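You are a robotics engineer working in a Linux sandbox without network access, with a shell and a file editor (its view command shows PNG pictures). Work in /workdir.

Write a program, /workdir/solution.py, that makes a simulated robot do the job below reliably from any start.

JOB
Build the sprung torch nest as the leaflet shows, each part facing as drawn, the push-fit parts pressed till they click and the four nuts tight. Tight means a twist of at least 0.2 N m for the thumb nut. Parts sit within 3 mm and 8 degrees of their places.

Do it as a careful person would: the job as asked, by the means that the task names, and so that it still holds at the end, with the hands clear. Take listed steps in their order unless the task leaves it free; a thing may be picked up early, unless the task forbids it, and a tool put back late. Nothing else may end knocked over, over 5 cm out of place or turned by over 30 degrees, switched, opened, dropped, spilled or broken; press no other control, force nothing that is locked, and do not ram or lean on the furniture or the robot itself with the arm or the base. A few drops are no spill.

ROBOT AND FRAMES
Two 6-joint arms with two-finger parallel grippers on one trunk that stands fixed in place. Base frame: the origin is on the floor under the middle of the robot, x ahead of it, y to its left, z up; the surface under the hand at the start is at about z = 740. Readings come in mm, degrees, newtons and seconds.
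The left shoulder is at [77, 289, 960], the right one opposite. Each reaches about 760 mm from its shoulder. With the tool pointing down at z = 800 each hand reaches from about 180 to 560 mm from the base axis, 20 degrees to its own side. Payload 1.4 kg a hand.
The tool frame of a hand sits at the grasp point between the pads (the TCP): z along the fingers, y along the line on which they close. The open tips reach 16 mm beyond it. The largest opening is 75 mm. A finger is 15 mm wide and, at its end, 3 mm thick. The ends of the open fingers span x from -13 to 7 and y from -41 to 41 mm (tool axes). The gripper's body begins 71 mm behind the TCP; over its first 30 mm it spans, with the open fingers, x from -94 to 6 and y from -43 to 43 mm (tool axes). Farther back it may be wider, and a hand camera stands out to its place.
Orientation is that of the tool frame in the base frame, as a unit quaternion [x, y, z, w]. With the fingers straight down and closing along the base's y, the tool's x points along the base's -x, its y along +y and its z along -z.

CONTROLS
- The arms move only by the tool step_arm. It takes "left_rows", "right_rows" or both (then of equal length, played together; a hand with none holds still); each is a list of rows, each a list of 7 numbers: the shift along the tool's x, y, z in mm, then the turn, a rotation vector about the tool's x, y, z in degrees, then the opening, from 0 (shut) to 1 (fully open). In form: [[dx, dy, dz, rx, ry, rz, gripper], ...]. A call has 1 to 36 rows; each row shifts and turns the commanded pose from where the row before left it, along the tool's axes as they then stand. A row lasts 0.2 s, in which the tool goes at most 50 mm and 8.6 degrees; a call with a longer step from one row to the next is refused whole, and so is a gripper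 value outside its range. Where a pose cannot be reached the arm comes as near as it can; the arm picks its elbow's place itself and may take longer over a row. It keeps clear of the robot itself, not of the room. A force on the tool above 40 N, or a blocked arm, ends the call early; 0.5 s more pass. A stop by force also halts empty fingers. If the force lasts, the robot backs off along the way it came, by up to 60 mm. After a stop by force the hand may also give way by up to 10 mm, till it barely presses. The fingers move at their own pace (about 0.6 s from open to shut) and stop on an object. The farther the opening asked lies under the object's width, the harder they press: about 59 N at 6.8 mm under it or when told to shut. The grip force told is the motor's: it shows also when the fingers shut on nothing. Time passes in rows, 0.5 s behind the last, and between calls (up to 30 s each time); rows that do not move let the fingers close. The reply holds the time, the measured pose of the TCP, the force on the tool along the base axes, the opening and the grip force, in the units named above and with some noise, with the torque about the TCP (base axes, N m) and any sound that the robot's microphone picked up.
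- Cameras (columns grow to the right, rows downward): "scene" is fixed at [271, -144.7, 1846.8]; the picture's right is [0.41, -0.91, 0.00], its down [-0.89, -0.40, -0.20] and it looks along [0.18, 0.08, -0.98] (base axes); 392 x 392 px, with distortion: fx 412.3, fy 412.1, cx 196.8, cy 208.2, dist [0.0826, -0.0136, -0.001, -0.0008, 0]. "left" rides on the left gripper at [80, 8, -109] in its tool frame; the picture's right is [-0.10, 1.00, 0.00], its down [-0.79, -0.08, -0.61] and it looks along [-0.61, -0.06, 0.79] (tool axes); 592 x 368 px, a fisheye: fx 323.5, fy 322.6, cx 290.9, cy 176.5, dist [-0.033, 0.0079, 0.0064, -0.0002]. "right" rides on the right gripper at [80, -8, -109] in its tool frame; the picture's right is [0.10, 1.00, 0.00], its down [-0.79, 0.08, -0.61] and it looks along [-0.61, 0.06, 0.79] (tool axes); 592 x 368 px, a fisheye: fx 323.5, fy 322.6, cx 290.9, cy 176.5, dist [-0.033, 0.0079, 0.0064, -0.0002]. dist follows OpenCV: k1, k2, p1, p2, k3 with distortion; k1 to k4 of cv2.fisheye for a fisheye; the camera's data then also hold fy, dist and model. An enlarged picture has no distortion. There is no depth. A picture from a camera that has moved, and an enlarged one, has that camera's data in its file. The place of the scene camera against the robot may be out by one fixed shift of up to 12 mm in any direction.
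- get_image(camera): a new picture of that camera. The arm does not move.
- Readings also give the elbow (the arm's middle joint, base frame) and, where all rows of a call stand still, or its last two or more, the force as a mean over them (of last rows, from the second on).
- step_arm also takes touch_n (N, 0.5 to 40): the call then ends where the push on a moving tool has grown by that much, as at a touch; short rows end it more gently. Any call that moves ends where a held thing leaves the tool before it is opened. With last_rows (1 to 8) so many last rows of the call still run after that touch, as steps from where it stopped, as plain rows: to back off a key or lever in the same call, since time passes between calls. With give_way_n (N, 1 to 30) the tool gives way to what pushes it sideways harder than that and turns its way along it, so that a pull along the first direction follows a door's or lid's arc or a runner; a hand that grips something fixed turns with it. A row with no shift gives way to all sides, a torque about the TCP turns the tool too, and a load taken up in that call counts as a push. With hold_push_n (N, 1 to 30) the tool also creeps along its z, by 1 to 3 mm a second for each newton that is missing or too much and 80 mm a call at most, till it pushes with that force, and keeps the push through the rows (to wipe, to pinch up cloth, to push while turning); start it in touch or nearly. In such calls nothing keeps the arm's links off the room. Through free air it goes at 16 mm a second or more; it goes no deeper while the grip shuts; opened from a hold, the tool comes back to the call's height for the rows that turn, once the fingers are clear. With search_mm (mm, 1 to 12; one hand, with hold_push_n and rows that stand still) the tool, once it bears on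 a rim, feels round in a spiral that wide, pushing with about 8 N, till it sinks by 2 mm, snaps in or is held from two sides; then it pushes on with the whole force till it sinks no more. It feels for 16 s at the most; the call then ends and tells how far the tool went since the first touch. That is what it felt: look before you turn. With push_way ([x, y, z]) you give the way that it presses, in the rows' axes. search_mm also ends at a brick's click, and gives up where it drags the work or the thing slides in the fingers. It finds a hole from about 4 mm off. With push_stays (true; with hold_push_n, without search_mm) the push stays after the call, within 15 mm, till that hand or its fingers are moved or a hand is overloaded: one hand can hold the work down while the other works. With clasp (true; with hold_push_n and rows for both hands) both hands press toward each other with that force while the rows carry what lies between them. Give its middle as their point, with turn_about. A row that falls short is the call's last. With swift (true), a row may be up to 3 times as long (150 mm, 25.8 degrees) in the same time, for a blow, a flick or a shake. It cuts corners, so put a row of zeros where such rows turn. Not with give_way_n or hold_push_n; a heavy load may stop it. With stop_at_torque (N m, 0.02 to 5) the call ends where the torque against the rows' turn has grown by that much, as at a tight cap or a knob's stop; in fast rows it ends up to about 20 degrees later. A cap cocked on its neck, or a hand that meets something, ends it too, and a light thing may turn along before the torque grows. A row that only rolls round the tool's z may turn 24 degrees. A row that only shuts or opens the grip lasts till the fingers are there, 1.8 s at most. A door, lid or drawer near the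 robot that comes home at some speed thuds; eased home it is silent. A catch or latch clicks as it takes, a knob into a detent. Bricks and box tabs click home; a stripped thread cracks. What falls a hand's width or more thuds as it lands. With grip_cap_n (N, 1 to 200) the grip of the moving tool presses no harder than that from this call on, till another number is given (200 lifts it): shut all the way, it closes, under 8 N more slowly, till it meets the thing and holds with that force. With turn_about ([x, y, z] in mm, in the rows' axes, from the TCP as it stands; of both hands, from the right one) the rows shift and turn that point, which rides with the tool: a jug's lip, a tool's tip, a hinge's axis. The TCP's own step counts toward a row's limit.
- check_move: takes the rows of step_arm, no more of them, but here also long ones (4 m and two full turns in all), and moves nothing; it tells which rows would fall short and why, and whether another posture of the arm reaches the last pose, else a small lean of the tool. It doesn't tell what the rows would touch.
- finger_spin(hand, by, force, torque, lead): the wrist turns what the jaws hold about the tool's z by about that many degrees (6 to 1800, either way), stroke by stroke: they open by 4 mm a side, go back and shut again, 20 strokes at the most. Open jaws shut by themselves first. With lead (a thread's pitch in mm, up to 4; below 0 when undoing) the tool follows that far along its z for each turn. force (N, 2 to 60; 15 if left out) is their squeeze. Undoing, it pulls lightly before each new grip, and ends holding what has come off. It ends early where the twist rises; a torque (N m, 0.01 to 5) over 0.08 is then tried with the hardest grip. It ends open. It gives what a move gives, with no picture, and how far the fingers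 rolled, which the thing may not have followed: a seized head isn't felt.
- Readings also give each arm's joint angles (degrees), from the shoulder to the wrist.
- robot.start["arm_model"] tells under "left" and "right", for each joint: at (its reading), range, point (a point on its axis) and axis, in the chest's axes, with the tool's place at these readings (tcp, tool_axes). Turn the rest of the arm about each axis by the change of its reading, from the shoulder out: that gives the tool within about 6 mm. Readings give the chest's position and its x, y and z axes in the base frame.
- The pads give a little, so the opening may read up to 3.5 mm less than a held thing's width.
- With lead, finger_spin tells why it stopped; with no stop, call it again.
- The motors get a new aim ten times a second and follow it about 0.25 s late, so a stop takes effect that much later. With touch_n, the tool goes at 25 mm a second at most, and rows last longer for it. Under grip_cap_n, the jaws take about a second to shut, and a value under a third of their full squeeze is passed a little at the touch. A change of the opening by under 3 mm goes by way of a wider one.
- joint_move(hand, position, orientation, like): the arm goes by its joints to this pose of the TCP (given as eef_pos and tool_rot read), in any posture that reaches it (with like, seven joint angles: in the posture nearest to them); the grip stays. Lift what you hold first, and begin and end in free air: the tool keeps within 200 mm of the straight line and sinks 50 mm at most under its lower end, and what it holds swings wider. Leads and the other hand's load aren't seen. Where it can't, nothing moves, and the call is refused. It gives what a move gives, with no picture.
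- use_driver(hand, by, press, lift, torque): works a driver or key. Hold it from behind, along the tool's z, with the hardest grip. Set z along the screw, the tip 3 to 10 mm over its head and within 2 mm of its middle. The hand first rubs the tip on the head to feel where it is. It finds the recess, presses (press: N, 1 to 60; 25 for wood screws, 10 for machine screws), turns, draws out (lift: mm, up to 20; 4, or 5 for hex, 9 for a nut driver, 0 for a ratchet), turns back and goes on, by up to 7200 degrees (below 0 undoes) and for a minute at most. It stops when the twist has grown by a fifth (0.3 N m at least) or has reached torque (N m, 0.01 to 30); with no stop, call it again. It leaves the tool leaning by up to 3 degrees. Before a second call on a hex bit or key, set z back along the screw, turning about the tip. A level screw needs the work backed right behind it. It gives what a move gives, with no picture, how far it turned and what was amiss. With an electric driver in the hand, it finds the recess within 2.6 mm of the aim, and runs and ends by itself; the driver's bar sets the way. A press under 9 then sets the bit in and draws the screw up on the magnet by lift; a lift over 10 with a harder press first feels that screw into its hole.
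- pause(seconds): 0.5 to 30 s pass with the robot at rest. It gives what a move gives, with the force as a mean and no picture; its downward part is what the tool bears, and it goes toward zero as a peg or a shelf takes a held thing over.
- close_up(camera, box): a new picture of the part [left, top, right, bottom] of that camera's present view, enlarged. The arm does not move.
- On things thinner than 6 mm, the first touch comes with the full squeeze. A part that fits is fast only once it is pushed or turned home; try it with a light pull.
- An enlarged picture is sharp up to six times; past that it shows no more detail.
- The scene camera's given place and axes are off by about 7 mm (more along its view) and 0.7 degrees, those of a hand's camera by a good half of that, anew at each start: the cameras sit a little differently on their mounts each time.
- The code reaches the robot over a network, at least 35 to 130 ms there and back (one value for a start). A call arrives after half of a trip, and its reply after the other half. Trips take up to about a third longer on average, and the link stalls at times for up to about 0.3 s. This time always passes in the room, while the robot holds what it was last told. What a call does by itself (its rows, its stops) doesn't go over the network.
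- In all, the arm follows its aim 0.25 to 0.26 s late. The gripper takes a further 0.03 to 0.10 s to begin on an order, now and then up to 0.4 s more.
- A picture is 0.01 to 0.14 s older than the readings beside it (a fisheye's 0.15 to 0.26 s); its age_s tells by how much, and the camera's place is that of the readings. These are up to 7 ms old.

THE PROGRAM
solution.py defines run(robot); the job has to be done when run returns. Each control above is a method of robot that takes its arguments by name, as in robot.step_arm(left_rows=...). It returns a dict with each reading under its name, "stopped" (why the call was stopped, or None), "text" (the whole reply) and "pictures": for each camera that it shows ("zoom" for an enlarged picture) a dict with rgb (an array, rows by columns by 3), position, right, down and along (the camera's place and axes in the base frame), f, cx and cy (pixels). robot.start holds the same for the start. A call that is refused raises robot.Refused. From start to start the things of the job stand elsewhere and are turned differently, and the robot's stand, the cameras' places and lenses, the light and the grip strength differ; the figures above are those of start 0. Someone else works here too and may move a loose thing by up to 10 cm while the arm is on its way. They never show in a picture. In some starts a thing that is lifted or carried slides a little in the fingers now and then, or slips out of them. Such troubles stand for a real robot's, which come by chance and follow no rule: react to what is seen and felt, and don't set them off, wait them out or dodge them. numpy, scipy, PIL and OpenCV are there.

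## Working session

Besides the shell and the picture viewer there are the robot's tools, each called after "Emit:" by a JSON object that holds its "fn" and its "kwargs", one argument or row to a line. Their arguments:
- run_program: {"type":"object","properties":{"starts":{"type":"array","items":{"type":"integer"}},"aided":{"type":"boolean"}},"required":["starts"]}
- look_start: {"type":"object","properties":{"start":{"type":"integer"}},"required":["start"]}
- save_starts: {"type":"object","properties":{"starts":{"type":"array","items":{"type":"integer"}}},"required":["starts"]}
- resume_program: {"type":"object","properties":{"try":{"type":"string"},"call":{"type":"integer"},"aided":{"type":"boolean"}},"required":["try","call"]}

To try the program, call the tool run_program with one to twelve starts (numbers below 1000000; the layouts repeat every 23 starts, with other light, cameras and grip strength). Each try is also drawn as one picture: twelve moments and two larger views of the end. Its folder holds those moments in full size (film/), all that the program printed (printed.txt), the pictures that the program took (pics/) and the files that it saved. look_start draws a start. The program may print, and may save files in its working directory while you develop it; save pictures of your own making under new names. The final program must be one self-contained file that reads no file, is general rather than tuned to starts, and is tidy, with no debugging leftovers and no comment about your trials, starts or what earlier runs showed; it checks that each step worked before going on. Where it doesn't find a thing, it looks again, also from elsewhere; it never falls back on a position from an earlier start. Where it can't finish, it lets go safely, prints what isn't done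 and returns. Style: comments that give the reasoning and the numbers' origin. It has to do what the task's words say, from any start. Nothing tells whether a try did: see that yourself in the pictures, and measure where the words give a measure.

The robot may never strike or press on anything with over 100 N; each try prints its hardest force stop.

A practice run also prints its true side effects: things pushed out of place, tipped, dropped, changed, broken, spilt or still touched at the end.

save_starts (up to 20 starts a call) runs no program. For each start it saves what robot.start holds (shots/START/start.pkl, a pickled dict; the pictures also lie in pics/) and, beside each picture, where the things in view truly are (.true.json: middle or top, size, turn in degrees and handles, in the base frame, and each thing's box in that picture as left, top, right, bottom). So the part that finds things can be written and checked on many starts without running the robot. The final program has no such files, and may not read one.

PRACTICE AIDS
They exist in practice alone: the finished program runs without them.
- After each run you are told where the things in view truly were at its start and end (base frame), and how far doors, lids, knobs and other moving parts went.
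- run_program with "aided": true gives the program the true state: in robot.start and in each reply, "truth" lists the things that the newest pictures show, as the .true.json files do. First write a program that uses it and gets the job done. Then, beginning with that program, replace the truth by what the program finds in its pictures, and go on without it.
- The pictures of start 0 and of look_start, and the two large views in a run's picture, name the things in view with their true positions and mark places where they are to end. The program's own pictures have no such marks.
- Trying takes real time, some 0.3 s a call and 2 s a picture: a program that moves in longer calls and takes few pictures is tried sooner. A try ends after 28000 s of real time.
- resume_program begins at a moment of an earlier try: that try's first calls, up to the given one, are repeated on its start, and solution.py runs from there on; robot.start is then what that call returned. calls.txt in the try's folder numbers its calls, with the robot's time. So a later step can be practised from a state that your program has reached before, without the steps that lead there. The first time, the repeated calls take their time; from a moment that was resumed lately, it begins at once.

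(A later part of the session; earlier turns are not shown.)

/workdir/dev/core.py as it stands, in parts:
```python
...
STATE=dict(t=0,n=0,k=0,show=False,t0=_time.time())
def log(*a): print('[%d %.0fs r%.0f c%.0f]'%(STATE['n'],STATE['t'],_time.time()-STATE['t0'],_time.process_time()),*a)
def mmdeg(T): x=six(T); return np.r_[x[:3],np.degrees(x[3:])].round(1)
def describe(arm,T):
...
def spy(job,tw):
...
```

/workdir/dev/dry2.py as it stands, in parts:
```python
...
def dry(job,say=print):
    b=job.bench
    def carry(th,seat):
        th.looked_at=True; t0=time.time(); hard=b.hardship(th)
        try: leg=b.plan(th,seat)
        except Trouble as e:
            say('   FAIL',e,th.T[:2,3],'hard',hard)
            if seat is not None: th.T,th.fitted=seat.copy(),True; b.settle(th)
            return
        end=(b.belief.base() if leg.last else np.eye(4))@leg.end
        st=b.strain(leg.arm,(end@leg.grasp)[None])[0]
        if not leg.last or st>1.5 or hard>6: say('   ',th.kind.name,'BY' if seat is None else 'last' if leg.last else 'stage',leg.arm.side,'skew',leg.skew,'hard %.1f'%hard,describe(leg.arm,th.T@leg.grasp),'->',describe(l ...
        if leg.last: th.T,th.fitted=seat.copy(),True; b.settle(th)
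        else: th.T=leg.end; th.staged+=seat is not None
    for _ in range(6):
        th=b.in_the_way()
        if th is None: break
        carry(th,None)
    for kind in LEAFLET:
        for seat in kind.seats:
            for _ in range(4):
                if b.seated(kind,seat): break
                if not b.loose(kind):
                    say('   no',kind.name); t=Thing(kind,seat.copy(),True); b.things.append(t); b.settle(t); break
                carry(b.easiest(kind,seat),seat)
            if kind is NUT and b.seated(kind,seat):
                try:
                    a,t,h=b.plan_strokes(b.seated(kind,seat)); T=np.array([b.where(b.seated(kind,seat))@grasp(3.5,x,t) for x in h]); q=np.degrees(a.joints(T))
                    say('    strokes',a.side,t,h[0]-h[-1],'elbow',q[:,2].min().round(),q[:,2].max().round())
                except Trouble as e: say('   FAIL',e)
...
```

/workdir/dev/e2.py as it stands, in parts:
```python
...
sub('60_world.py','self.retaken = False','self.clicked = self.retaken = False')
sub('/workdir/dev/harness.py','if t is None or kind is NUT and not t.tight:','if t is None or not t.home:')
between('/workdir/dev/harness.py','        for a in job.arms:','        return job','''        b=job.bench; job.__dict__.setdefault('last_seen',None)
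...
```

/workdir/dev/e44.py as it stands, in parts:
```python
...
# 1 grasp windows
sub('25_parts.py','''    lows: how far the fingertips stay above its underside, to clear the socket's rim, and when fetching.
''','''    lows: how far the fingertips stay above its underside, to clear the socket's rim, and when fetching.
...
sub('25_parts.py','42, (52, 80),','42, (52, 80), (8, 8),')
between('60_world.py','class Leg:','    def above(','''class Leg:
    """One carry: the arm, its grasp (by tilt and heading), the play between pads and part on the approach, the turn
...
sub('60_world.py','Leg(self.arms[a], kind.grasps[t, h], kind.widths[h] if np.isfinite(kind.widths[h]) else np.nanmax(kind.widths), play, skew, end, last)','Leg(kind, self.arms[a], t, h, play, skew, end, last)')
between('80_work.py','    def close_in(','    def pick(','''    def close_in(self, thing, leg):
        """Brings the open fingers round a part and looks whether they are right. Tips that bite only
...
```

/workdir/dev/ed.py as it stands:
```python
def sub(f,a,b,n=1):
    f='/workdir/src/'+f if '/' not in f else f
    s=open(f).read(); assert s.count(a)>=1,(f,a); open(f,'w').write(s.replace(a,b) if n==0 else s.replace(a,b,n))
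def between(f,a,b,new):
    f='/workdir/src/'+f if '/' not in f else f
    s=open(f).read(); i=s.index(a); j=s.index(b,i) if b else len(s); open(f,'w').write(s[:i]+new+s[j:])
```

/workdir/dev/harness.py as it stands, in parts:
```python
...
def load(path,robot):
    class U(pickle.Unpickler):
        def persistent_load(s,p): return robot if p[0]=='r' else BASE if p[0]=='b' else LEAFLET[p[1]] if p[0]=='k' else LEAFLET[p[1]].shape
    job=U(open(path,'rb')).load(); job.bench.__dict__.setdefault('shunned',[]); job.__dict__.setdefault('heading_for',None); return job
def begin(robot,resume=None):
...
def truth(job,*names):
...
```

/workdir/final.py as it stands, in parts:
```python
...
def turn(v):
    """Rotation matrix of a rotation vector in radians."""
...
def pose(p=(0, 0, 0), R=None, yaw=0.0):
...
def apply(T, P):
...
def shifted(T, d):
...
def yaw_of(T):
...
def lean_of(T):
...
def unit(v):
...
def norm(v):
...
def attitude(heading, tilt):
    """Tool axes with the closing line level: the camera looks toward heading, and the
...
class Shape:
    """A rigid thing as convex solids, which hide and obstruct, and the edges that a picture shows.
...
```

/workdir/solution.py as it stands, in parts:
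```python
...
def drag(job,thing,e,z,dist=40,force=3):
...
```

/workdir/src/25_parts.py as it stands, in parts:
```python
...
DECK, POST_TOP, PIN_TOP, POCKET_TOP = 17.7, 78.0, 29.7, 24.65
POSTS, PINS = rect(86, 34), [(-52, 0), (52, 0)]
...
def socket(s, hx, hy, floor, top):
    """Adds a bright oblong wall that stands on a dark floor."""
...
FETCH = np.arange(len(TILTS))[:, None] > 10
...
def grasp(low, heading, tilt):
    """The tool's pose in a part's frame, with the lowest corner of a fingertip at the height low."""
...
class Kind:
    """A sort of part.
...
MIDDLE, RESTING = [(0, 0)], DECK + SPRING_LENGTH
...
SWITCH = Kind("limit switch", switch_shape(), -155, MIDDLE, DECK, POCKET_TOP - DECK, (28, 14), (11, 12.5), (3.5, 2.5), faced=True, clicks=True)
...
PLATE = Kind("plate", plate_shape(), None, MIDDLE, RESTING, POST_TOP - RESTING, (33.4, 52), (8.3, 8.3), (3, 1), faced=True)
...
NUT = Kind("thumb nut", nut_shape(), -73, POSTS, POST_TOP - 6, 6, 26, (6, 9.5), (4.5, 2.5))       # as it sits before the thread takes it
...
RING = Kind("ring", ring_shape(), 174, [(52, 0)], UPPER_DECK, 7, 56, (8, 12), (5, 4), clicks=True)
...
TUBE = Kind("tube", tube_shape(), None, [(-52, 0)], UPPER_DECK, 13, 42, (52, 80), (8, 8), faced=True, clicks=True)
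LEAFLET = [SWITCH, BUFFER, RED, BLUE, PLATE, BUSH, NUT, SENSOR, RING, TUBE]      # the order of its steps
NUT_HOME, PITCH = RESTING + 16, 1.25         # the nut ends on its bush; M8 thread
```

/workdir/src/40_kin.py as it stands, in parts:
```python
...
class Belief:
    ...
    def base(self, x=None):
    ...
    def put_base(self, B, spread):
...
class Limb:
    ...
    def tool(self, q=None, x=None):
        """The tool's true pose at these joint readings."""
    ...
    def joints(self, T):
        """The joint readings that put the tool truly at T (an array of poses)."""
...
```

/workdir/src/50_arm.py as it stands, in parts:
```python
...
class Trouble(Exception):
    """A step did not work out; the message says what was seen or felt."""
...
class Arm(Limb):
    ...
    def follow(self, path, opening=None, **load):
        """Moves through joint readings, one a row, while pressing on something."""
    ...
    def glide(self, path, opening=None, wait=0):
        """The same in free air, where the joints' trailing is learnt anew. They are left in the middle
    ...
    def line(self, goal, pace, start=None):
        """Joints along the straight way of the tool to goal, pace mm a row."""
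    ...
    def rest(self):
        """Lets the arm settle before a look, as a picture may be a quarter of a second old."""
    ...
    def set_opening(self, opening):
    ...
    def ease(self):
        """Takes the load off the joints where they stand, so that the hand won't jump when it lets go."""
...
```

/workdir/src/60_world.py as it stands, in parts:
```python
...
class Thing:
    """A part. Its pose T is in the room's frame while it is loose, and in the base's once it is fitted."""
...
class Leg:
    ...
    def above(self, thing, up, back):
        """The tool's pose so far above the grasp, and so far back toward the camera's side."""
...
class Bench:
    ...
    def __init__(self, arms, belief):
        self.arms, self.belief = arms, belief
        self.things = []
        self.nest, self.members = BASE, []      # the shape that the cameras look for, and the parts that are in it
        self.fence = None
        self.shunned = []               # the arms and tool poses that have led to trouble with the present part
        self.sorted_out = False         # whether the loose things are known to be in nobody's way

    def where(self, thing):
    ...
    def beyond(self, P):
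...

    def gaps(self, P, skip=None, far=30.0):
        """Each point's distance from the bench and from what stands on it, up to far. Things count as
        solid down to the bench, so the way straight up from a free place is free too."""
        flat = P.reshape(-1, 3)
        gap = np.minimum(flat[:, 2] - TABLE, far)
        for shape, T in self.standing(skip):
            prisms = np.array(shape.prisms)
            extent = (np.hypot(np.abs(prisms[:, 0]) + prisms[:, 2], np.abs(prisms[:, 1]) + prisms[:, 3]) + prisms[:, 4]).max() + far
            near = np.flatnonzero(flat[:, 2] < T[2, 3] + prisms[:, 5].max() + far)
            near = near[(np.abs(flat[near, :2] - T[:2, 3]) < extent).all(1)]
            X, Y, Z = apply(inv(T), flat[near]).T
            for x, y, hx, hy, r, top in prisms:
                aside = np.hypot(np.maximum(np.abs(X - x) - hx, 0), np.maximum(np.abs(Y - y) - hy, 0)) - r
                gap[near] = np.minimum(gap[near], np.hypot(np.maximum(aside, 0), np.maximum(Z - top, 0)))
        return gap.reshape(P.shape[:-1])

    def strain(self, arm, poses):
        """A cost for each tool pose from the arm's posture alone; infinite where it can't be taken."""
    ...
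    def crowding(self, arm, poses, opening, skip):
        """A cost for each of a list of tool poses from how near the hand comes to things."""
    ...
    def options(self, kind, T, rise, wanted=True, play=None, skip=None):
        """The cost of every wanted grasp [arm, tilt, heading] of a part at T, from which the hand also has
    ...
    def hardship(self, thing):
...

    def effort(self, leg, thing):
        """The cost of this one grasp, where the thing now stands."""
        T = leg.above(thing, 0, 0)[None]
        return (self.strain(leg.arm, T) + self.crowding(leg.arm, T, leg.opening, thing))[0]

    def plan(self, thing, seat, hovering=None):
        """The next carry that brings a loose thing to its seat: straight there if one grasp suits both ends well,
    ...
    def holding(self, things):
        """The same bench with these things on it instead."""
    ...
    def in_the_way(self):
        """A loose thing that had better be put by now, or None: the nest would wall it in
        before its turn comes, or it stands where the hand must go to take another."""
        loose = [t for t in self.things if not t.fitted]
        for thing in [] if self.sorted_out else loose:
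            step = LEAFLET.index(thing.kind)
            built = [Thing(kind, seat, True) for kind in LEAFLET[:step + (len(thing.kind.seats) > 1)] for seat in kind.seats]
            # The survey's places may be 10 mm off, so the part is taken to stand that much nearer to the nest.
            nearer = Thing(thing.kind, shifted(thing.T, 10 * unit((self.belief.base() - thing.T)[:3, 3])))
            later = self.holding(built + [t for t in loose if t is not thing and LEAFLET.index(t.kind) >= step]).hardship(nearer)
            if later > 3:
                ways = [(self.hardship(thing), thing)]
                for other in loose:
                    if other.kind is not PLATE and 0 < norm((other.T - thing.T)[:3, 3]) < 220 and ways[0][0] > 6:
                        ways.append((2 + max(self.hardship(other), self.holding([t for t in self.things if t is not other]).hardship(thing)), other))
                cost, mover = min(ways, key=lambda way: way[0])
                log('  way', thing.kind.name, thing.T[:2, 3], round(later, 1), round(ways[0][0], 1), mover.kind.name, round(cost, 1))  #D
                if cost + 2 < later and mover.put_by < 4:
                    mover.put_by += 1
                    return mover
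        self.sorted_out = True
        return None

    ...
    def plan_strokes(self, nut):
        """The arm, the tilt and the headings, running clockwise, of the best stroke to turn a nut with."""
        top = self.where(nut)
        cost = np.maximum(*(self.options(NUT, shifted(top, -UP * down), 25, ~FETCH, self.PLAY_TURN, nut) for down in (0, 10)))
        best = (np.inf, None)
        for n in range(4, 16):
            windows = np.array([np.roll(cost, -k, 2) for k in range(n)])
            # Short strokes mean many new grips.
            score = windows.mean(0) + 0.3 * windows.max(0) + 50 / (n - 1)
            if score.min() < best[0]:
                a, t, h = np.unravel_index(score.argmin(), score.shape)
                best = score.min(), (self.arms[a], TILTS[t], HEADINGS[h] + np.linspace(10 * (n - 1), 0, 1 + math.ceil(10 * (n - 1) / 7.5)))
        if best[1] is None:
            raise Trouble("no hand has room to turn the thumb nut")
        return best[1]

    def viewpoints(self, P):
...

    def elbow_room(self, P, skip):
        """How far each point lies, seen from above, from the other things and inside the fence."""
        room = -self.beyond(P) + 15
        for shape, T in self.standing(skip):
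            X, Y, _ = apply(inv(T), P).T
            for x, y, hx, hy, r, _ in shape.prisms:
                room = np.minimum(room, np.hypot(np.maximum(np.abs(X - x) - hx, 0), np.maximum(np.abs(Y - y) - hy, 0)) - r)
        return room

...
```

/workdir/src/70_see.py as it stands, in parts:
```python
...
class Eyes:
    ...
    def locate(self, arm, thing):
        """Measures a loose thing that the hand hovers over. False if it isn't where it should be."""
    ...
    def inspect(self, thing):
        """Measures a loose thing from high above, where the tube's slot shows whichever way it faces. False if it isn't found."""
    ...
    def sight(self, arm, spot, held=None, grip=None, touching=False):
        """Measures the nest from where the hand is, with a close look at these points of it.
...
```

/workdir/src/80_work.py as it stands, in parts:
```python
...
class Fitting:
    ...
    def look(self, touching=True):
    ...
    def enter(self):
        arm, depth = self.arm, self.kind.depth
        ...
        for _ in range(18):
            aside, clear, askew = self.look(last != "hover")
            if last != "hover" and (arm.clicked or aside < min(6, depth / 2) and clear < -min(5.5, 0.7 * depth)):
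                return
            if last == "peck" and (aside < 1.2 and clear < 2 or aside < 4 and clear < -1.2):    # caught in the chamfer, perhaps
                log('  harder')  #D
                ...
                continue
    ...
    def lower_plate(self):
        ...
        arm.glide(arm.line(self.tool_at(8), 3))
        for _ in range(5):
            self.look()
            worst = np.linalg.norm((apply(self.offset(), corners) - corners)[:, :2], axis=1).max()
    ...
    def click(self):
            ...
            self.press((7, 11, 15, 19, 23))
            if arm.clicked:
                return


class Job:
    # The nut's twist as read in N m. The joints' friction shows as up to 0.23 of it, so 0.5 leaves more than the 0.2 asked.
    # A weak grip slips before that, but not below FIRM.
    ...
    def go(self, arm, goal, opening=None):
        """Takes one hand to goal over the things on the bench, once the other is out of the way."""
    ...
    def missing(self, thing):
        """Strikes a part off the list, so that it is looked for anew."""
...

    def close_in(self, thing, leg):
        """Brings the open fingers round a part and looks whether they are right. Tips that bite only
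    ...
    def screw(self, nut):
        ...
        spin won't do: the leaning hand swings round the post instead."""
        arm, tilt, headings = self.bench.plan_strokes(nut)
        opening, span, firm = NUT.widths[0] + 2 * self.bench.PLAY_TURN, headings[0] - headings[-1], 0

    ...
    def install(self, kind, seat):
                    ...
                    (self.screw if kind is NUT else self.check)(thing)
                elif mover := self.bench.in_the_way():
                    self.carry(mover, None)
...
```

```bash
cd /workdir/dev; cat > e.py <<'EOF'
from ed import *
sub('25_parts.py','NUT_HOME, PITCH =','''POCKET = Kind("base's pocket", socket(Shape(), 17.27, 10.32, 0, 7), None, MIDDLE, DECK, 7, (34.5, 20.6), (3, 3), (3, 1))    # a handle for the base
NUT_HOME, PITCH =''')
sub('60_world.py','''        self.sorted_out = False         # whether''','''        self.hauled = False             # whether the base has had its one move
        self.sorted_out = False         # whether''')
sub('60_world.py','''    def gaps(self, P''','''    def outreach(self, P):
        """How far points lie from the nearer shoulder, seen from above."""
        return np.min([np.linalg.norm((P - arm.links.foot)[..., :2], axis=-1) for arm in self.arms], 0)

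    def gaps(self, P''')
sub('60_world.py','''    def effort(self''','''    def too_far(self, thing):
        """With level jaws the camera meets the bench at a tilt of 56 degrees, which ends their reach at about 710 mm."""
        return thing.kind not in (PLATE, TUBE) and self.outreach(thing.T[:3, 3]) > 685 and self.hardship(thing) > 10

    def plan_drag(self, thing):
        """The arm, the tool's pose and the way with which a far part is best drawn nearer. Rolled on its side, the shut hand
        can lie flatter and reach farther. The lower finger's sloping back hooks the part's far edge; friction alone won't do."""
        kind, P, best = thing.kind, thing.T[:3, 3], (np.inf, None)
        edges = apply(thing.T, kind.shape.edges[:, :3]) - P
        for arm, heading in itertools.product(self.arms, range(-70, 71, 10)):
            ahead, aside = pose(yaw=heading)[:3, :2].T
            steps = np.arange(0, 51, 5)
            free = np.minimum.accumulate(self.elbow_room(P - np.outer(steps, ahead), thing, fenced=False)[1:]) > kind.radius + 10
            way = -steps[free.sum()] * ahead
            under = edges[(np.abs(edges @ aside) < 7) & (edges @ ahead < (0 if kind is RING else math.inf))]
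            for tilt, side in itertools.product((50, 55, 60, 63, 66, 68), (1, -1)) if free.sum() > 2 else ():
                # The finger's back slopes by 10 degrees and is 4 mm thick 8 mm from its tip.
                hook = under[(under @ (UP + ahead * math.tan(math.radians(80 - tilt)))).argmax()]
                R = attitude(heading, tilt) @ turn(UP * side * math.pi / 2)
                T = pose(P + hook - aside * (hook @ aside) - R @ [0, -4 * side, 8], R)
                poses = np.array([T, shifted(T, way), shifted(T, UP * self.HOVER)])
                cost = self.strain(arm, poses).max() + self.outreach(P + way) / 8 + tilt / 10
                cost += 6 * (kind is SWITCH) * (thing.T[:3, 1] @ ahead) ** 2        # pulled broadside, it may topple
                if cost < best[0] and (cost := cost + self.crowding(arm, poses[:2], 0, thing).max()) < best[0]:
                    best = cost, (arm, T, way)
        if best[1] is None:
            raise Trouble(f"the {kind.name} lies out of reach")
        return best[1]

    def haul_way(self):
        """How the bare base had better be moved, or None. Beyond 665 mm from the shoulders a post leaves no
        reach to swing round its nut. The way stays well within the 50 mm that a thing may be out of place."""
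        posts = apply(self.belief.base(), np.c_[POSTS, np.zeros(4)])
        if self.hauled or any(t.fitted for t in self.things) or self.outreach(posts).max() < 665:
            return None
        ways = [38 * pose(yaw=a)[:3, 0] for a in range(140, 221, 10)]
        return min(ways, key=lambda way: self.outreach(posts + way).max() + 6 * len(self.in_path(way)))

    def in_path(self, way):
        """The loose things that the base would come near to on this way."""
        def gap(thing):
            X, Y, _ = apply(inv(shifted(self.belief.base(), way)) @ thing.T, thing.kind.shape.edges[:, :3]).T
            return np.maximum(np.abs(X) - 110, np.abs(Y) - 52).min()
        return [t for t in self.things if gap(t) < 15]

    def effort(self''')
sub('60_world.py','''    def elbow_room(self, P, skip):
        """How far each point lies, seen from above, from the other things and inside the fence."""
        room = -self.beyond(P) + 15''','''    def elbow_room(self, P, skip, fenced=True):
        """How far each point lies, seen from above, from the other things and inside the fence."""
        room = 15 - self.beyond(P) if fenced else np.inf''')
sub('60_world.py','''            if later > 3:
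                ways = [(self.hardship(thing), thing)]''','''            if later > 3:
                ways = [(0 if self.too_far(thing) else self.hardship(thing), thing)]''')
sub('80_work.py','''        for _ in range(5):
            leg = bench.plan(thing, seat, arm)''','''        for _ in range(6):
            if bench.too_far(thing):
                self.drag(thing)
                continue
            leg = bench.plan(thing, seat, arm)''')
sub('80_work.py','''    def close_in(self''','''    def drag(self, thing):
        """Draws a far part nearer with a fingertip, and sees where it has got to."""
        arm, T, way = self.bench.plan_drag(thing)
        log('drag', thing.kind.name, arm.side, way, np.degrees(arm.joints(T[None])[0]).round(), 'tilt', round(180 - lean_of(T)))  #D
        hook = shifted(T, -thing.T[:3, 3])
        self.go(arm, shifted(T, UP * self.bench.HOVER), 0)
        for height in (8, -1):
            arm.rest()
            if not self.eyes.locate(arm, thing):
                raise self.missing(thing)
            T = shifted(hook, thing.T[:3, 3] + UP * height)
            arm.follow(arm.line(T, 2), force=-3 * UP * (height < 0))
        log('  hooked', mmdeg(inv(T) @ arm.tool()))  #D
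        arm.follow(arm.line(shifted(T, way), 2.5), force=-3 * UP)
        arm.ease()
        arm.glide(arm.line(shifted(arm.tool(), UP * self.bench.HOVER), 5))
        thing.T = shifted(thing.T, 0.8 * way)
        if not self.eyes.inspect(thing):
            raise self.missing(thing)

    def haul(self, way):
        """Takes the bare base by its pocket and slides it this way. The pull leans upward, along
        the hand, as the wrist is too soft for a level one, and grows till the base follows."""
        bench, seat, self.bench.hauled = self.bench, POCKET.seats[0], True
        W = self.belief.base() @ seat
        cost = np.maximum(*(bench.options(POCKET, shifted(W, s * way), 25, np.isfinite(POCKET.widths) & ~FETCH, bench.PLAY_OPEN) for s in (0, 1)))
        cost += 4 * ((W @ POCKET.grasps)[..., :3, 1] @ unit(way)) ** 2
        a, t, h = np.unravel_index(cost.argmin(), cost.shape)
        if not np.isfinite(cost.min()):
            return
        arm, hold, force = self.arms[a], seat @ POCKET.grasps[t, h], 2
        log('haul', way, arm.side, describe(arm, self.belief.base() @ hold), cost.min())  #D
        self.go(arm, shifted(self.belief.base() @ hold, UP * 25), POCKET.widths[h] + 2 * bench.PLAY_OPEN)
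        for height in (9, -4):
            self.eyes.sight(arm, seat[None, :3, 3])
            arm.follow(arm.line(shifted(self.belief.base() @ hold, UP * height), 2), force=-2 * UP * (height < 0))
        arm.grasp(POCKET.name, POCKET.widths[h])
        start, left = arm.tool(), norm(way)
        while left > 3 and force < 12:
            arm.follow(arm.line(shifted(start, way - unit(way) * max(0, left - 7)), 2), force=force * (unit(way) + 0.7 * UP))
            before, left = left, norm(way) - (arm.tool() - start)[:3, 3] @ unit(way)
            force += 0.7 * (before - left < 3)
            log('  hauled', round(left, 1), force, mmdeg(inv(start) @ arm.tool()), arm.reply[arm.side + '_wrist_force'], spy(self, 1))  #D
        arm.ease()
        self.belief.put_base(arm.tool() @ inv(start) @ self.belief.base(), (4, 4, 0.05))
        arm.set_opening(POCKET.widths[h] + 2 * bench.PLAY_OPEN)
        arm.glide(arm.line(shifted(arm.tool(), UP * 25), 6))
        self.eyes.sight(arm, seat[None, :3, 3])

    def close_in(self''')
sub('80_work.py','''                elif mover := self.bench.in_the_way():''','''                elif (way := self.bench.haul_way()) is not None:
                    self.carry(path[0], None) if (path := self.bench.in_path(way)) else self.haul(way)
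                elif mover := self.bench.in_the_way():''')
sub('dev/../../dev/harness.py'.replace('dev/../../dev/','/workdir/dev/'),"job.bench.__dict__.setdefault('shunned',[]);","job.bench.__dict__.setdefault('shunned',[]); job.bench.__dict__.setdefault('hauled',False);")
EOF
python3 e.py; cat > t30.py <<'EOF'
from dry2 import *
for run in ('044_start19','044_start17','044_start16','044_start14'):
    job=old(run,'*survey'); b=job.bench; w=b.haul_way(); print(run,w, w is not None and [(t.kind.name,t.T[:2,3]) for t in b.in_path(w)])
    for t in b.things:
        if run[-2:]=='19' and t.kind is NUT and t.T[0,3]>700: t.T[:2,3]=793.7,-350.3
        if run[-2:]=='14' and t.kind is SWITCH: t.T=pose((721,-3,740),yaw=-59); t.looked_at=True
        if b.too_far(t):
            t0=time.time()
            try: a,T,way=b.plan_drag(t); print(t.kind.name,a.side,way,np.degrees(a.joints(T[None])[0]).round(),180-lean_of(T),time.time()-t0)
            except Trouble as e: print(e)
EOF
python3 t30.py
```

```text
044_start19 [-32.91 -19.     0.  ] []
thumb nut right [-49.24   8.68  -0.  ] [-6. 94. 18.  3.  4. 90.] 68.0 0.5354318618774414
044_start17 [-29.11  24.43   0.  ] [('limit switch', array([552.,   8.]))]
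thumb nut right [-46.98  17.1   -0.  ] [ 0. 87. 21. 23. 17. 98.] 54.999999999999986 0.5729556083679199
044_start16 None False
044_start14 None False
limit switch left [-43.3  25.   -0. ] [-19.  92.  18.   7.   9. -86.] 68.0 0.6144428253173828
```

```bash
cd /workdir/dev; cat > t31.py <<'EOF'
from dry2 import *
def spans(job,shift):
    x=job.belief.x.copy(); job.belief.x[48:50]+=shift[:2]
    b=job.bench.holding([Thing(k,s,True) for k in LEAFLET[:7] for s in k.seats]); out=[]
    for n in [t for t in b.things if t.kind is NUT]:
        try: a,t,h=b.plan_strokes(n); q=np.degrees(a.joints(np.array([b.where(n)@grasp(3.5,x,t) for x in h]))); out.append((int(h[0]-h[-1]),int(t),int(q[:,2].min())))
        except Trouble: out.append((0,0,0))
    job.belief.x[:]=x; return sorted(out)[:2]
for r in sorted(glob.glob('/workdir/runs/04[24]_*'))[int(sys.argv[1])::2]:
    run=r.split('/')[-1]; job=old(run,'*survey'); b=job.bench
    posts=apply(job.belief.base(), np.c_[POSTS, np.zeros(4)]); m=b.outreach(posts).max()
    if m>590:
        way=min([38*pose(yaw=a)[:3,0] for a in range(140,221,10)],key=lambda w:b.outreach(posts+w).max())
        print(run,round(m),spans(job,np.zeros(3)),'->',spans(job,way))
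EOF
(python3 t31.py 0 >/tmp/a 2>&1 &); python3 t31.py 1 > /tmp/b 2>&1; sleep 5; cat /tmp/a /tmp/b | sort -k2 -n
cd /workdir; cat > solution.py <<'EOF'
import sys; sys.path.insert(0,'/workdir/dev')
from harness import *
def run(robot):
    job=begin(robot,('044_start19',48)); b=job.bench; core.STATE['spy']=True
    job.haul(b.haul_way()); log(truth(job,'base'),job.belief.base()[:2,3],yaw_of(job.belief.base()))
    for _ in range(3):
        m=b.in_the_way()
        if m: job.carry(m,None); log(truth(job,m.kind.name))
EOF
```

```text
042_start54 591 [(100, 40, 35), (140, 10, 59)] -> [(120, 35, 39), (140, 10, 73)]
044_start22 592 [(110, 50, 29), (130, 40, 33)] -> [(120, 40, 32), (140, 10, 57)]
042_start52 596 [(100, 50, 38), (120, 35, 36)] -> [(120, 40, 31), (130, 30, 43)]
044_start15 596 [(100, 50, 35), (120, 40, 36)] -> [(110, 40, 29), (140, 10, 59)]
042_start57 597 [(100, 45, 35), (130, 35, 37)] -> [(120, 40, 36), (140, 10, 59)]
042_start49 601 [(90, 45, 38), (120, 35, 41)] -> [(120, 40, 32), (140, 10, 66)]
044_start14 603 [(110, 40, 42), (110, 53, 27)] -> [(110, 40, 35), (140, 10, 52)]
042_start50 622 [(100, 53, 30), (120, 40, 34)] -> [(120, 50, 30), (130, 30, 39)]
042_start48 626 [(90, 53, 36), (110, 45, 32)] -> [(110, 45, 30), (120, 40, 33)]
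042_start46 629 [(70, 45, 35), (100, 40, 28)] -> [(110, 45, 31), (120, 40, 38)]
042_start55 631 [(80, 45, 24), (110, 40, 38)] -> [(100, 40, 27), (130, 30, 38)]
044_start21 657 [(80, 53, 28), (100, 45, 37)] -> [(90, 50, 32), (120, 40, 38)]
044_start16 658 [(30, 50, 25), (50, 45, 21)] -> [(80, 45, 24), (90, 45, 26)]
044_start17 696 [(40, 53, 23), (70, 53, 34)] -> [(80, 53, 26), (100, 53, 31)]
044_start19 702 [(0, 0, 0), (50, 53, 23)] -> [(30, 53, 32), (70, 45, 24)]
```

Emit:
{"fn": "resume_program", "kwargs": {
  "try": "044_start19",
  "call": 48,
  "aided": true
}}

```text
start 19: the program ran to its end; ended at 200 s after 74 calls; force stops 0; side effects: none; picture: runs/047_start19/film.png
truly, at the start (base frame, mm): nest base middle [601.0, -25.0, 779.0], turned 172.0 degrees; die spring middle [352.0, 267.0, 755.0], turned -172.0 degrees; die spring middle [547.0, 201.0, 755.0], turned 109.0 degrees; die spring middle [416.0, -247.0, 755.0], turned 72.0 degrees; die spring middle [481.0, 162.0, 755.0], turned -27.0 degrees; nest plate middle [650.0, 170.0, 751.0], turned -90.0 degrees; guide bush middle [697.0, -376.0, 748.0], turned 16.0 degrees; guide bush middle [329.0, -365.0, 748.0], turned -36.0 degrees; guide bush middle [429.0, 48.0, 748.0], turned 38.0 degrees; guide bush middle [475.0, -246.0, 748.0], turned 102.0 degrees; limit switch middle [498.0, 312.0, 755.0], turned 167.0 degrees; stop buffer middle [737.0, 200.0, 753.0], turned -75.0 degrees; stop buffer middle [358.0, 206.0, 753.0], turned -176.0 degrees; thumb nut middle [787.0, -351.0, 747.0], turned -174.0 degrees; thumb nut middle [416.0, -118.0, 747.0], turned 74.0 degrees; thumb nut middle [422.0, -38.0, 747.0], turned -179.0 degrees
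truly, at the end (base frame, mm): nest base middle [599.0, -26.0, 779.0], turned 172.0 degrees; die spring middle [352.0, 267.0, 755.0], turned -172.0 degrees; die spring middle [547.0, 201.0, 755.0], turned 109.0 degrees; die spring middle [416.0, -247.0, 755.0], turned 72.0 degrees; die spring middle [481.0, 162.0, 755.0], turned -27.0 degrees; nest plate middle [650.0, 170.0, 751.0], turned -90.0 degrees; guide bush middle [682.0, -369.0, 748.0], turned 13.0 degrees; guide bush middle [329.0, -365.0, 748.0], turned -36.0 degrees; guide bush middle [429.0, 48.0, 748.0], turned 38.0 degrees; guide bush middle [475.0, -246.0, 748.0], turned 102.0 degrees; limit switch middle [498.0, 312.0, 755.0], turned 167.0 degrees; stop buffer middle [737.0, 200.0, 753.0], turned -75.0 degrees; stop buffer middle [358.0, 206.0, 753.0], turned -176.0 degrees; thumb nut middle [546.0, -300.0, 747.0], turned -165.0 degrees; thumb nut middle [416.0, -118.0, 747.0], turned 74.0 degrees; thumb nut middle [422.0, -38.0, 747.0], turned -179.0 degrees
```

```bash
cd /workdir; cut -c1-240 $(ls -d runs/* | tail -1)/out.txt
```

```text
[0 0s r1 c1] haul [-32.91 -19.     0.  ] right (599,-23) h-8 t40 q[32 69 35 45 25 31] 3.4606855276796065
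[52 104s r9 c2] sight 0.65 [-1.1 -2.9  2.9  0.   0.2 -0. ]
[52 104s r9 c2]   surprise 5 [0. 0. 0. 0. 0. 0.]
[56 108s r15 c3] sight 0.61 [ 0.7 -1.1 -0.3  0.1 -0.2  0. ]
[56 108s r15 c3]   surprise 5 [ 0. -0. -0.  0. -0.  0.]
[58 112s r18 c3]   width 20.0 (np.float64(20.6),)
[60 114s r20 c3]   hauled 37.9 2.7 [-0.7  0.2 -1.3 -0.7 -1.1  0.4] [12.7, 9.3, -3.7] [([601.0, -25.0, 779.0], 172.0)]
[62 115s r22 c3]   hauled 37.4 3.4000000000000004 [-0.9 -1.3 -0.7 -0.5 -1.2  0.7] [5.2, 1.8, -3.0] [([601.0, -25.0, 779.0], 172.0)]
[64 117s r24 c3]   hauled 37.4 4.1000000000000005 [-0.1  0.7 -2.1 -1.  -1.5  0.6] [12.4, 7.9, -3.4] [([601.0, -25.0, 779.0], 172.0)]
[66 118s r26 c3]   hauled 37.6 4.800000000000001 [-1.4 -1.  -1.4 -0.9 -1.4  0.8] [11.4, 6.8, -7.0] [([601.0, -25.0, 779.0], 172.0)]
[68 120s r28 c3]   hauled 37.4 5.500000000000001 [-0.5  0.1 -1.9 -0.8 -1.3  0.6] [9.0, 4.0, -9.0] [([601.0, -25.0, 779.0], 172.0)]
[70 122s r31 c3]   hauled 36.3 6.200000000000001 [ 0.7 -0.7 -1.6 -0.6 -1.2  0.5] [5.0, 3.0, -4.4] [([601.0, -25.0, 779.0], 172.0)]
[72 123s r32 c3]   hauled 36.0 6.900000000000001 [-0.4 -2.4 -1.7 -0.7 -1.4  0.7] [17.8, 11.8, -7.3] [([601.0, -25.0, 779.0], 172.0)]
[74 125s r35 c3]   hauled 35.8 7.600000000000001 [ 0.8 -0.8 -2.4 -0.8 -1.4  0.5] [15.3, 9.6, -7.1] [([601.0, -25.0, 779.0], 172.0)]
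[76 127s r37 c3]   hauled 35.6 8.3 [ 0.1 -2.4 -1.6 -0.6 -1.4  0.7] [12.9, 7.8, -9.4] [([601.0, -25.0, 779.0], 172.0)]
[78 128s r39 c3]   hauled 35.3 9.0 [ 1.6 -1.  -2.3 -0.7 -1.4  0.6] [4.6, 2.0, -8.1] [([601.0, -25.0, 779.0], 172.0)]
[80 130s r41 c3]   hauled 35.2 9.7 [ 0.7 -2.7 -1.4 -0.5 -1.5  0.7] [10.5, 6.4, -7.6] [([601.0, -25.0, 779.0], 172.0)]
[82 132s r44 c3]   hauled 35.3 10.399999999999999 [ 1.1 -1.3 -2.5 -0.7 -1.5  0.6] [13.5, 6.6, -9.7] [([601.0, -25.0, 779.0], 172.0)]
[84 133s r46 c3]   hauled 34.8 11.099999999999998 [ 0.5 -3.  -2.1 -0.7 -1.4  0.6] [12.9, 7.3, -11.0] [([600.0, -25.0, 779.0], 172.0)]
[86 135s r48 c3]   hauled 34.3 11.799999999999997 [ 1.8 -1.8 -3.1 -0.6 -1.3  0.5] [12.7, 6.2, -9.2] [([600.0, -25.0, 779.0], 172.0)]
[88 137s r50 c3]   hauled 33.2 12.499999999999996 [ 1.2 -4.2 -2.9 -0.4 -1.1  0.5] [14.4, 8.7, -10.5] [([599.0, -26.0, 779.0], 172.0)]
[94 142s r56 c4] sight 0.64 [ 0.3  1.   1.2 -0.   0.1  0.2]
[94 142s r56 c4]   surprise 1 [ 0. -0.  0. -0.  0.  0.]
[95 142s r57 c4] [('nest base', [599.0, -26.0, 779.0], 172.0, 0)] [606.25 -22.97] 172.22473054691412
[95 142s r60 c7]   way thumb nut [ 784. -344.] inf 0 thumb nut 0
[97 150s r65 c8] locate thumb nut [0.96 0.96 0.96] [10.75 -4.77 -1.29] z -1.3 yaw 0 lean 0.2
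[97 150s r65 c8] drag thumb nut right [-49.24   8.68  -0.  ] [-6. 95. 15.  4.  4. 90.] tilt 68
[100 158s r71 c9] locate thumb nut [0.95] [ 1.92 -0.85  0.55] z -0.7 yaw 0 lean 0.4
[103 161s r75 c9] locate thumb nut [0.88] [ 1.48 -1.99 -0.59] z -1.3 yaw 0 lean 0.4
[104 163s r76 c9]   hooked [-1.  -1.9 -1.9  0.4 -0.3 -0.4]
[109 177s r87 c10] locate thumb nut [0.96 0.96 0.96] [-1.75  2.51  0.42] z -0.9 yaw 0 lean 0.1
[109 177s r91 c14] leg thumb nut right [ 550. -300.] (748,-341) h-10 t53 q[-2 82 20 27  7  4] (541,-300) h0 t53 q[  0  41 109 -21   1  -1]
[111 184s r96 c14] locate thumb nut [0.91] [ 1.5  -3.01 -0.5 ] z -1.4 yaw 0 lean 0.4
[115 190s r101 c14] in hand thumb nut 0.95 [ 1.4 -0.2  0.3 -0.2 -0.   0. ]
[115 190s r101 c14]   at grasp [-0.2 -0.1 -1.4  0.  -0.   0.2] [-0.11 -0.99  1.01]
[116 191s r102 c14]   width 24.0 (np.float64(26.0), np.float64(26.0))
[118 196s r109 c15] in hand thumb nut 0.96 [-0.5  0.4 -0.  -0.2 -0.1 -0. ]
[119 198s r111 c15]   put down [ 1.9 -0.5 -2.4 -0.1 -0.5  0.1]
[122 200s r114 c15] [('thumb nut', [546.0, -300.0, 747.0], -165.0, 0), ('thumb nut', [416.0, -118.0, 747.0], 74.0, 0), ('thumb nut', [422.0, -38.0, 747.0], -179.0, 0)]
[122 200s r117 c18]   way guide bush [ 332. -364.] 3.2 4.0 guide bush 4.0
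```

```bash
cd /workdir/dev; cat > e.py <<'EOF'
from ed import *
between('60_world.py','    def haul_way(self):','    def in_path','''    def haul_way(self):
        """How the bare base had better be moved, or None: a far post may leave no reach to swing
        round its nut. The way stays well within the 50 mm that a thing may be out of place."""
        def awkward(way):
            moved = self.holding([Thing(kind, seat, True) for kind in (PLATE, BUSH, NUT) for seat in kind.seats])
            moved.belief = copy.deepcopy(self.belief)
            moved.belief.x[48:50] += way[:2]
            nuts = sorted(moved.things[-4:], key=lambda nut: self.outreach(moved.where(nut)[:3, 3]))
            return max(moved.plan_strokes(nut)[0] for nut in nuts[2:])
        if self.haul is None and not any(t.fitted for t in self.things):
            ways = [38 * pose(yaw=a)[:3, 0] for a in range(135, 226, 15)] if awkward(0 * UP) > 13 else []
            self.haul = sorted(ways, key=lambda way: awkward(way) + len(self.in_path(way)))[:1]
        return self.haul[0] if self.haul else None

''')
sub('60_world.py',"        self.hauled = False             # whether the base has had its one move\n","        self.haul = None                # once planned, a list of the base's one move, or of none\n")
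sub('60_world.py','''        """The arm, the tilt and the headings, running clockwise, of the best stroke to turn a nut with."""''','''        """The cost, the arm, the tilt and the headings, running clockwise, of the best stroke to turn a nut with."""''')
sub('60_world.py','''        best = (np.inf, None)
        for n in range(4, 16):''','''        best = (np.inf, None, None, None)
        for n in range(4, 16):''')
sub('60_world.py','''                best = score.min(), (self.arms[a], TILTS[t], HEADINGS[h] + np.linspace(10 * (n - 1), 0, 1 + math.ceil(10 * (n - 1) / 7.5)))
        if best[1] is None:
            raise Trouble("no hand has room to turn the thumb nut")
        return best[1]
''','''                best = score.min(), self.arms[a], TILTS[t], HEADINGS[h] + np.linspace(10 * (n - 1), 0, 1 + math.ceil(10 * (n - 1) / 7.5))
        return best
''')
sub('80_work.py','''        arm, tilt, headings = self.bench.plan_strokes(nut)
''','''        _, arm, tilt, headings = self.bench.plan_strokes(nut)
        if arm is None:
            raise Trouble("no hand has room to turn the thumb nut")
''')
sub('80_work.py','self.bench.hauled = self.bench, POCKET.seats[0], True','self.bench.haul = self.bench, POCKET.seats[0], []')
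sub('80_work.py','POCKET.grasps[t, h], 2\n','POCKET.grasps[t, h], 7\n')
sub('80_work.py','left > 3 and force < 12','left > 3 and force < 18')
sub('80_work.py','force * (unit(way) + 0.7 * UP))','force * unit(way) + min(force, 12) * UP)')
sub('80_work.py','force += 0.7 *','force += 0.8 *')
sub('80_work.py','''        the hand, as the wrist is too soft for a level one, and grows till the base follows."""''','''        the hand, as the wrist is too soft for a level one; it lifts less than the payload, and grows till the base follows."""''')
sub('/workdir/dev/harness.py',"setdefault('hauled',False)","setdefault('haul',None)")
sub('/workdir/dev/dry2.py',"a,t,h=b.plan_strokes","_,a,t,h=b.plan_strokes")
EOF
python3 e.py; cat > t31.py <<'EOF'
from dry2 import *
def spans(job,shift):
    x=job.belief.x.copy(); job.belief.x[48:50]+=shift[:2]
    b=job.bench.holding([Thing(k,s,True) for k in LEAFLET[:7] for s in k.seats]); out=[]
    for n in [t for t in b.things if t.kind is NUT]:
        c,a,t,h=b.plan_strokes(n)
        if a is None: out.append((0,0,0)); continue
        q=np.degrees(a.joints(np.array([b.where(n)@grasp(3.5,x,t) for x in h]))); out.append((int(h[0]-h[-1]),int(t),int(q[:,2].min()),round(float(c),1)))
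    job.belief.x[:]=x; return sorted(out)[:2]
for run in sys.argv[1:]:
    job=old(run,'*survey'); b=job.bench; t0=time.time(); way=b.haul_way()
    print(run,way,round(time.time()-t0),spans(job,np.zeros(3)),'->',way is not None and (spans(job,way),len(b.in_path(way))))
EOF
(python3 t31.py 042_start46 042_start55 044_start16 >/tmp/a 2>&1 &); python3 t31.py 044_start17 044_start19 044_start21 > /tmp/b 2>&1; sleep 2; cat /tmp/a /tmp/b
```

```text
042_start46 None 0 [(70, 45, 35, 8.7), (100, 40, 28, 6.3)] -> False
042_start55 None 0 [(80, 45, 24, 8.4), (110, 40, 38, 5.3)] -> False
044_start16 [-36.71  -9.84   0.  ] 1 [(30, 50, 25, 43.1), (50, 45, 21, 16.2)] -> ([(80, 45, 23, 8.8), (90, 45, 26, 7.6)], 0)
044_start17 [-26.87  26.87   0.  ] 1 [(40, 53, 23, 15.3), (70, 53, 34, 8.8)] -> ([(80, 50, 36, 7.7), (80, 53, 27, 8.3)], 1)
044_start19 [-36.71   9.84   0.  ] 1 [(0, 0, 0), (50, 53, 23, 12.6)] -> ([(40, 53, 30, 14.5), (60, 53, 36, 10.0)], 0)
044_start21 None 0 [(80, 53, 28, 8.9), (100, 45, 37, 6.1)] -> False
```

```bash
cd /workdir; ls runs/047_start19/dbg | tail -22; python3 - <<'EOF'
import sys; sys.path.insert(0,'dev')
import cv2,glob,numpy as np
fs=sorted(glob.glob('runs/047_start19/film/*'))
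print(fs)
EOF
```

```text
0052_sight.pkl
0052_sightz.jpg
0056_sight.jpg
0056_sight.pkl
0056_sightz.jpg
0094_sight.jpg
0094_sight.pkl
0094_sightz.jpg
0097_locate.jpg
0097_locate.pkl
0100_locate.jpg
0100_locate.pkl
0103_locate.jpg
0103_locate.pkl
0109_locate.jpg
0109_locate.pkl
0111_locate.jpg
0111_locate.pkl
0115_hand.jpg
0115_hand.pkl
0118_hand.jpg
0118_hand.pkl
['runs/047_start19/film/00_98s.png', 'runs/047_start19/film/01_111s.png', 'runs/047_start19/film/02_117s.png', 'runs/047_start19/film/03_120s.png', 'runs/047_start19/film/04_123s.png', 'runs/047_start19/film/05_127s.png', 'runs/047_start19/film/06_132s.png', 'runs/047_start19/film/07_135s.png', 'runs/047_start19/film/08_143s.png', 'runs/047_start19/film/09_168s.png', 'runs/047_start19/film/10_199s.png', 'runs/047_start19/film/11_200s.png']
```

View /workdir/runs/047_start19/film.png

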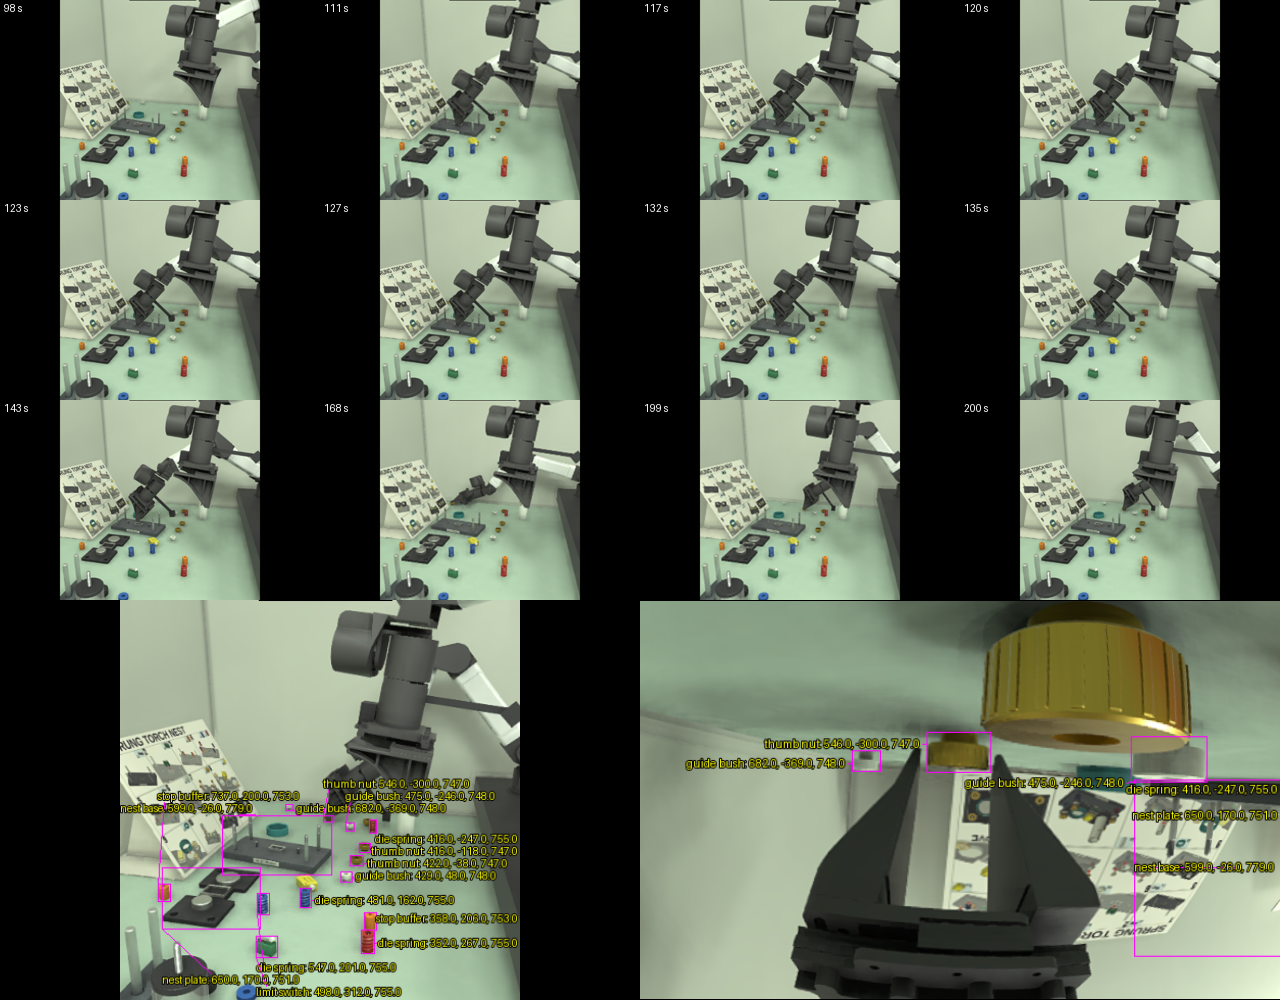

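```bash
cd /workdir/dev; cat > e.py <<'EOF'
from ed import *
sub('60_world.py','''                poses = np.array([T, shifted(T, way), shifted(T, UP * self.HOVER)])
''','''                poses = np.array([shifted(T, step) for step in (UP * self.HOVER, *np.linspace(0 * way, way, 7))])
''')
sub('60_world.py','self.crowding(arm, poses[:2], 0, thing).max()) < best[0]','self.crowding(arm, poses, 0, thing).max()) < best[0]')
sub('80_work.py','''            aside, clear, askew = self.look(last != "hover")
            if last != "hover" and (arm.clicked or aside < min(6, depth / 2) and clear < -min(5.5, 0.7 * depth)):
                return
''','''            if arm.clicked:
                return
            aside, clear, askew = self.look(last != "hover")
            if last != "hover" and aside < min(6, depth / 2) and clear < -min(5.5, 0.7 * depth):
                return
''')
EOF
python3 e.py; cd /workdir; cat > solution.py <<'EOF'
import sys; sys.path.insert(0,'/workdir/dev')
from harness import *
def run(robot):
    job=begin(robot,('044_start19',48)); b=job.bench; core.STATE['spy']=True
    job.haul(b.haul_way()); log(truth(job,'base'),job.belief.base()[:2,3],yaw_of(job.belief.base()))
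    m=b.in_the_way()
    if m: job.carry(m,None); log(truth(job,m.kind.name,'bush'))
EOF
```

```text
(no output)
```

Emit:
{"fn": "resume_program", "kwargs": {
  "try": "044_start19",
  "call": 48,
  "aided": true
}}

```text
start 19: the program ran to its end; ended at 199 s after 68 calls; force stops 0; side effects: none; picture: runs/048_start19/film.png
truly, at the start (base frame, mm): nest base middle [601.0, -25.0, 779.0], turned 172.0 degrees; die spring middle [352.0, 267.0, 755.0], turned -172.0 degrees; die spring middle [547.0, 201.0, 755.0], turned 109.0 degrees; die spring middle [416.0, -247.0, 755.0], turned 72.0 degrees; die spring middle [481.0, 162.0, 755.0], turned -27.0 degrees; nest plate middle [650.0, 170.0, 751.0], turned -90.0 degrees; guide bush middle [697.0, -376.0, 748.0], turned 16.0 degrees; guide bush middle [329.0, -365.0, 748.0], turned -36.0 degrees; guide bush middle [429.0, 48.0, 748.0], turned 38.0 degrees; guide bush middle [475.0, -246.0, 748.0], turned 102.0 degrees; limit switch middle [498.0, 312.0, 755.0], turned 167.0 degrees; stop buffer middle [737.0, 200.0, 753.0], turned -75.0 degrees; stop buffer middle [358.0, 206.0, 753.0], turned -176.0 degrees; thumb nut middle [787.0, -351.0, 747.0], turned -174.0 degrees; thumb nut middle [416.0, -118.0, 747.0], turned 74.0 degrees; thumb nut middle [422.0, -38.0, 747.0], turned -179.0 degrees
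truly, at the end (base frame, mm): nest base middle [574.0, -19.0, 779.0], turned 172.0 degrees; die spring middle [352.0, 267.0, 755.0], turned -172.0 degrees; die spring middle [547.0, 201.0, 755.0], turned 109.0 degrees; die spring middle [416.0, -247.0, 755.0], turned 72.0 degrees; die spring middle [481.0, 162.0, 755.0], turned -27.0 degrees; nest plate middle [650.0, 170.0, 751.0], turned -90.0 degrees; guide bush middle [697.0, -376.0, 748.0], turned 16.0 degrees; guide bush middle [329.0, -365.0, 748.0], turned -36.0 degrees; guide bush middle [429.0, 48.0, 748.0], turned 38.0 degrees; guide bush middle [475.0, -246.0, 748.0], turned 102.0 degrees; limit switch middle [498.0, 312.0, 755.0], turned 167.0 degrees; stop buffer middle [737.0, 200.0, 753.0], turned -75.0 degrees; stop buffer middle [358.0, 206.0, 753.0], turned -176.0 degrees; thumb nut middle [546.0, -303.0, 747.0], turned -163.0 degrees; thumb nut middle [416.0, -118.0, 747.0], turned 74.0 degrees; thumb nut middle [422.0, -38.0, 747.0], turned -179.0 degrees
```

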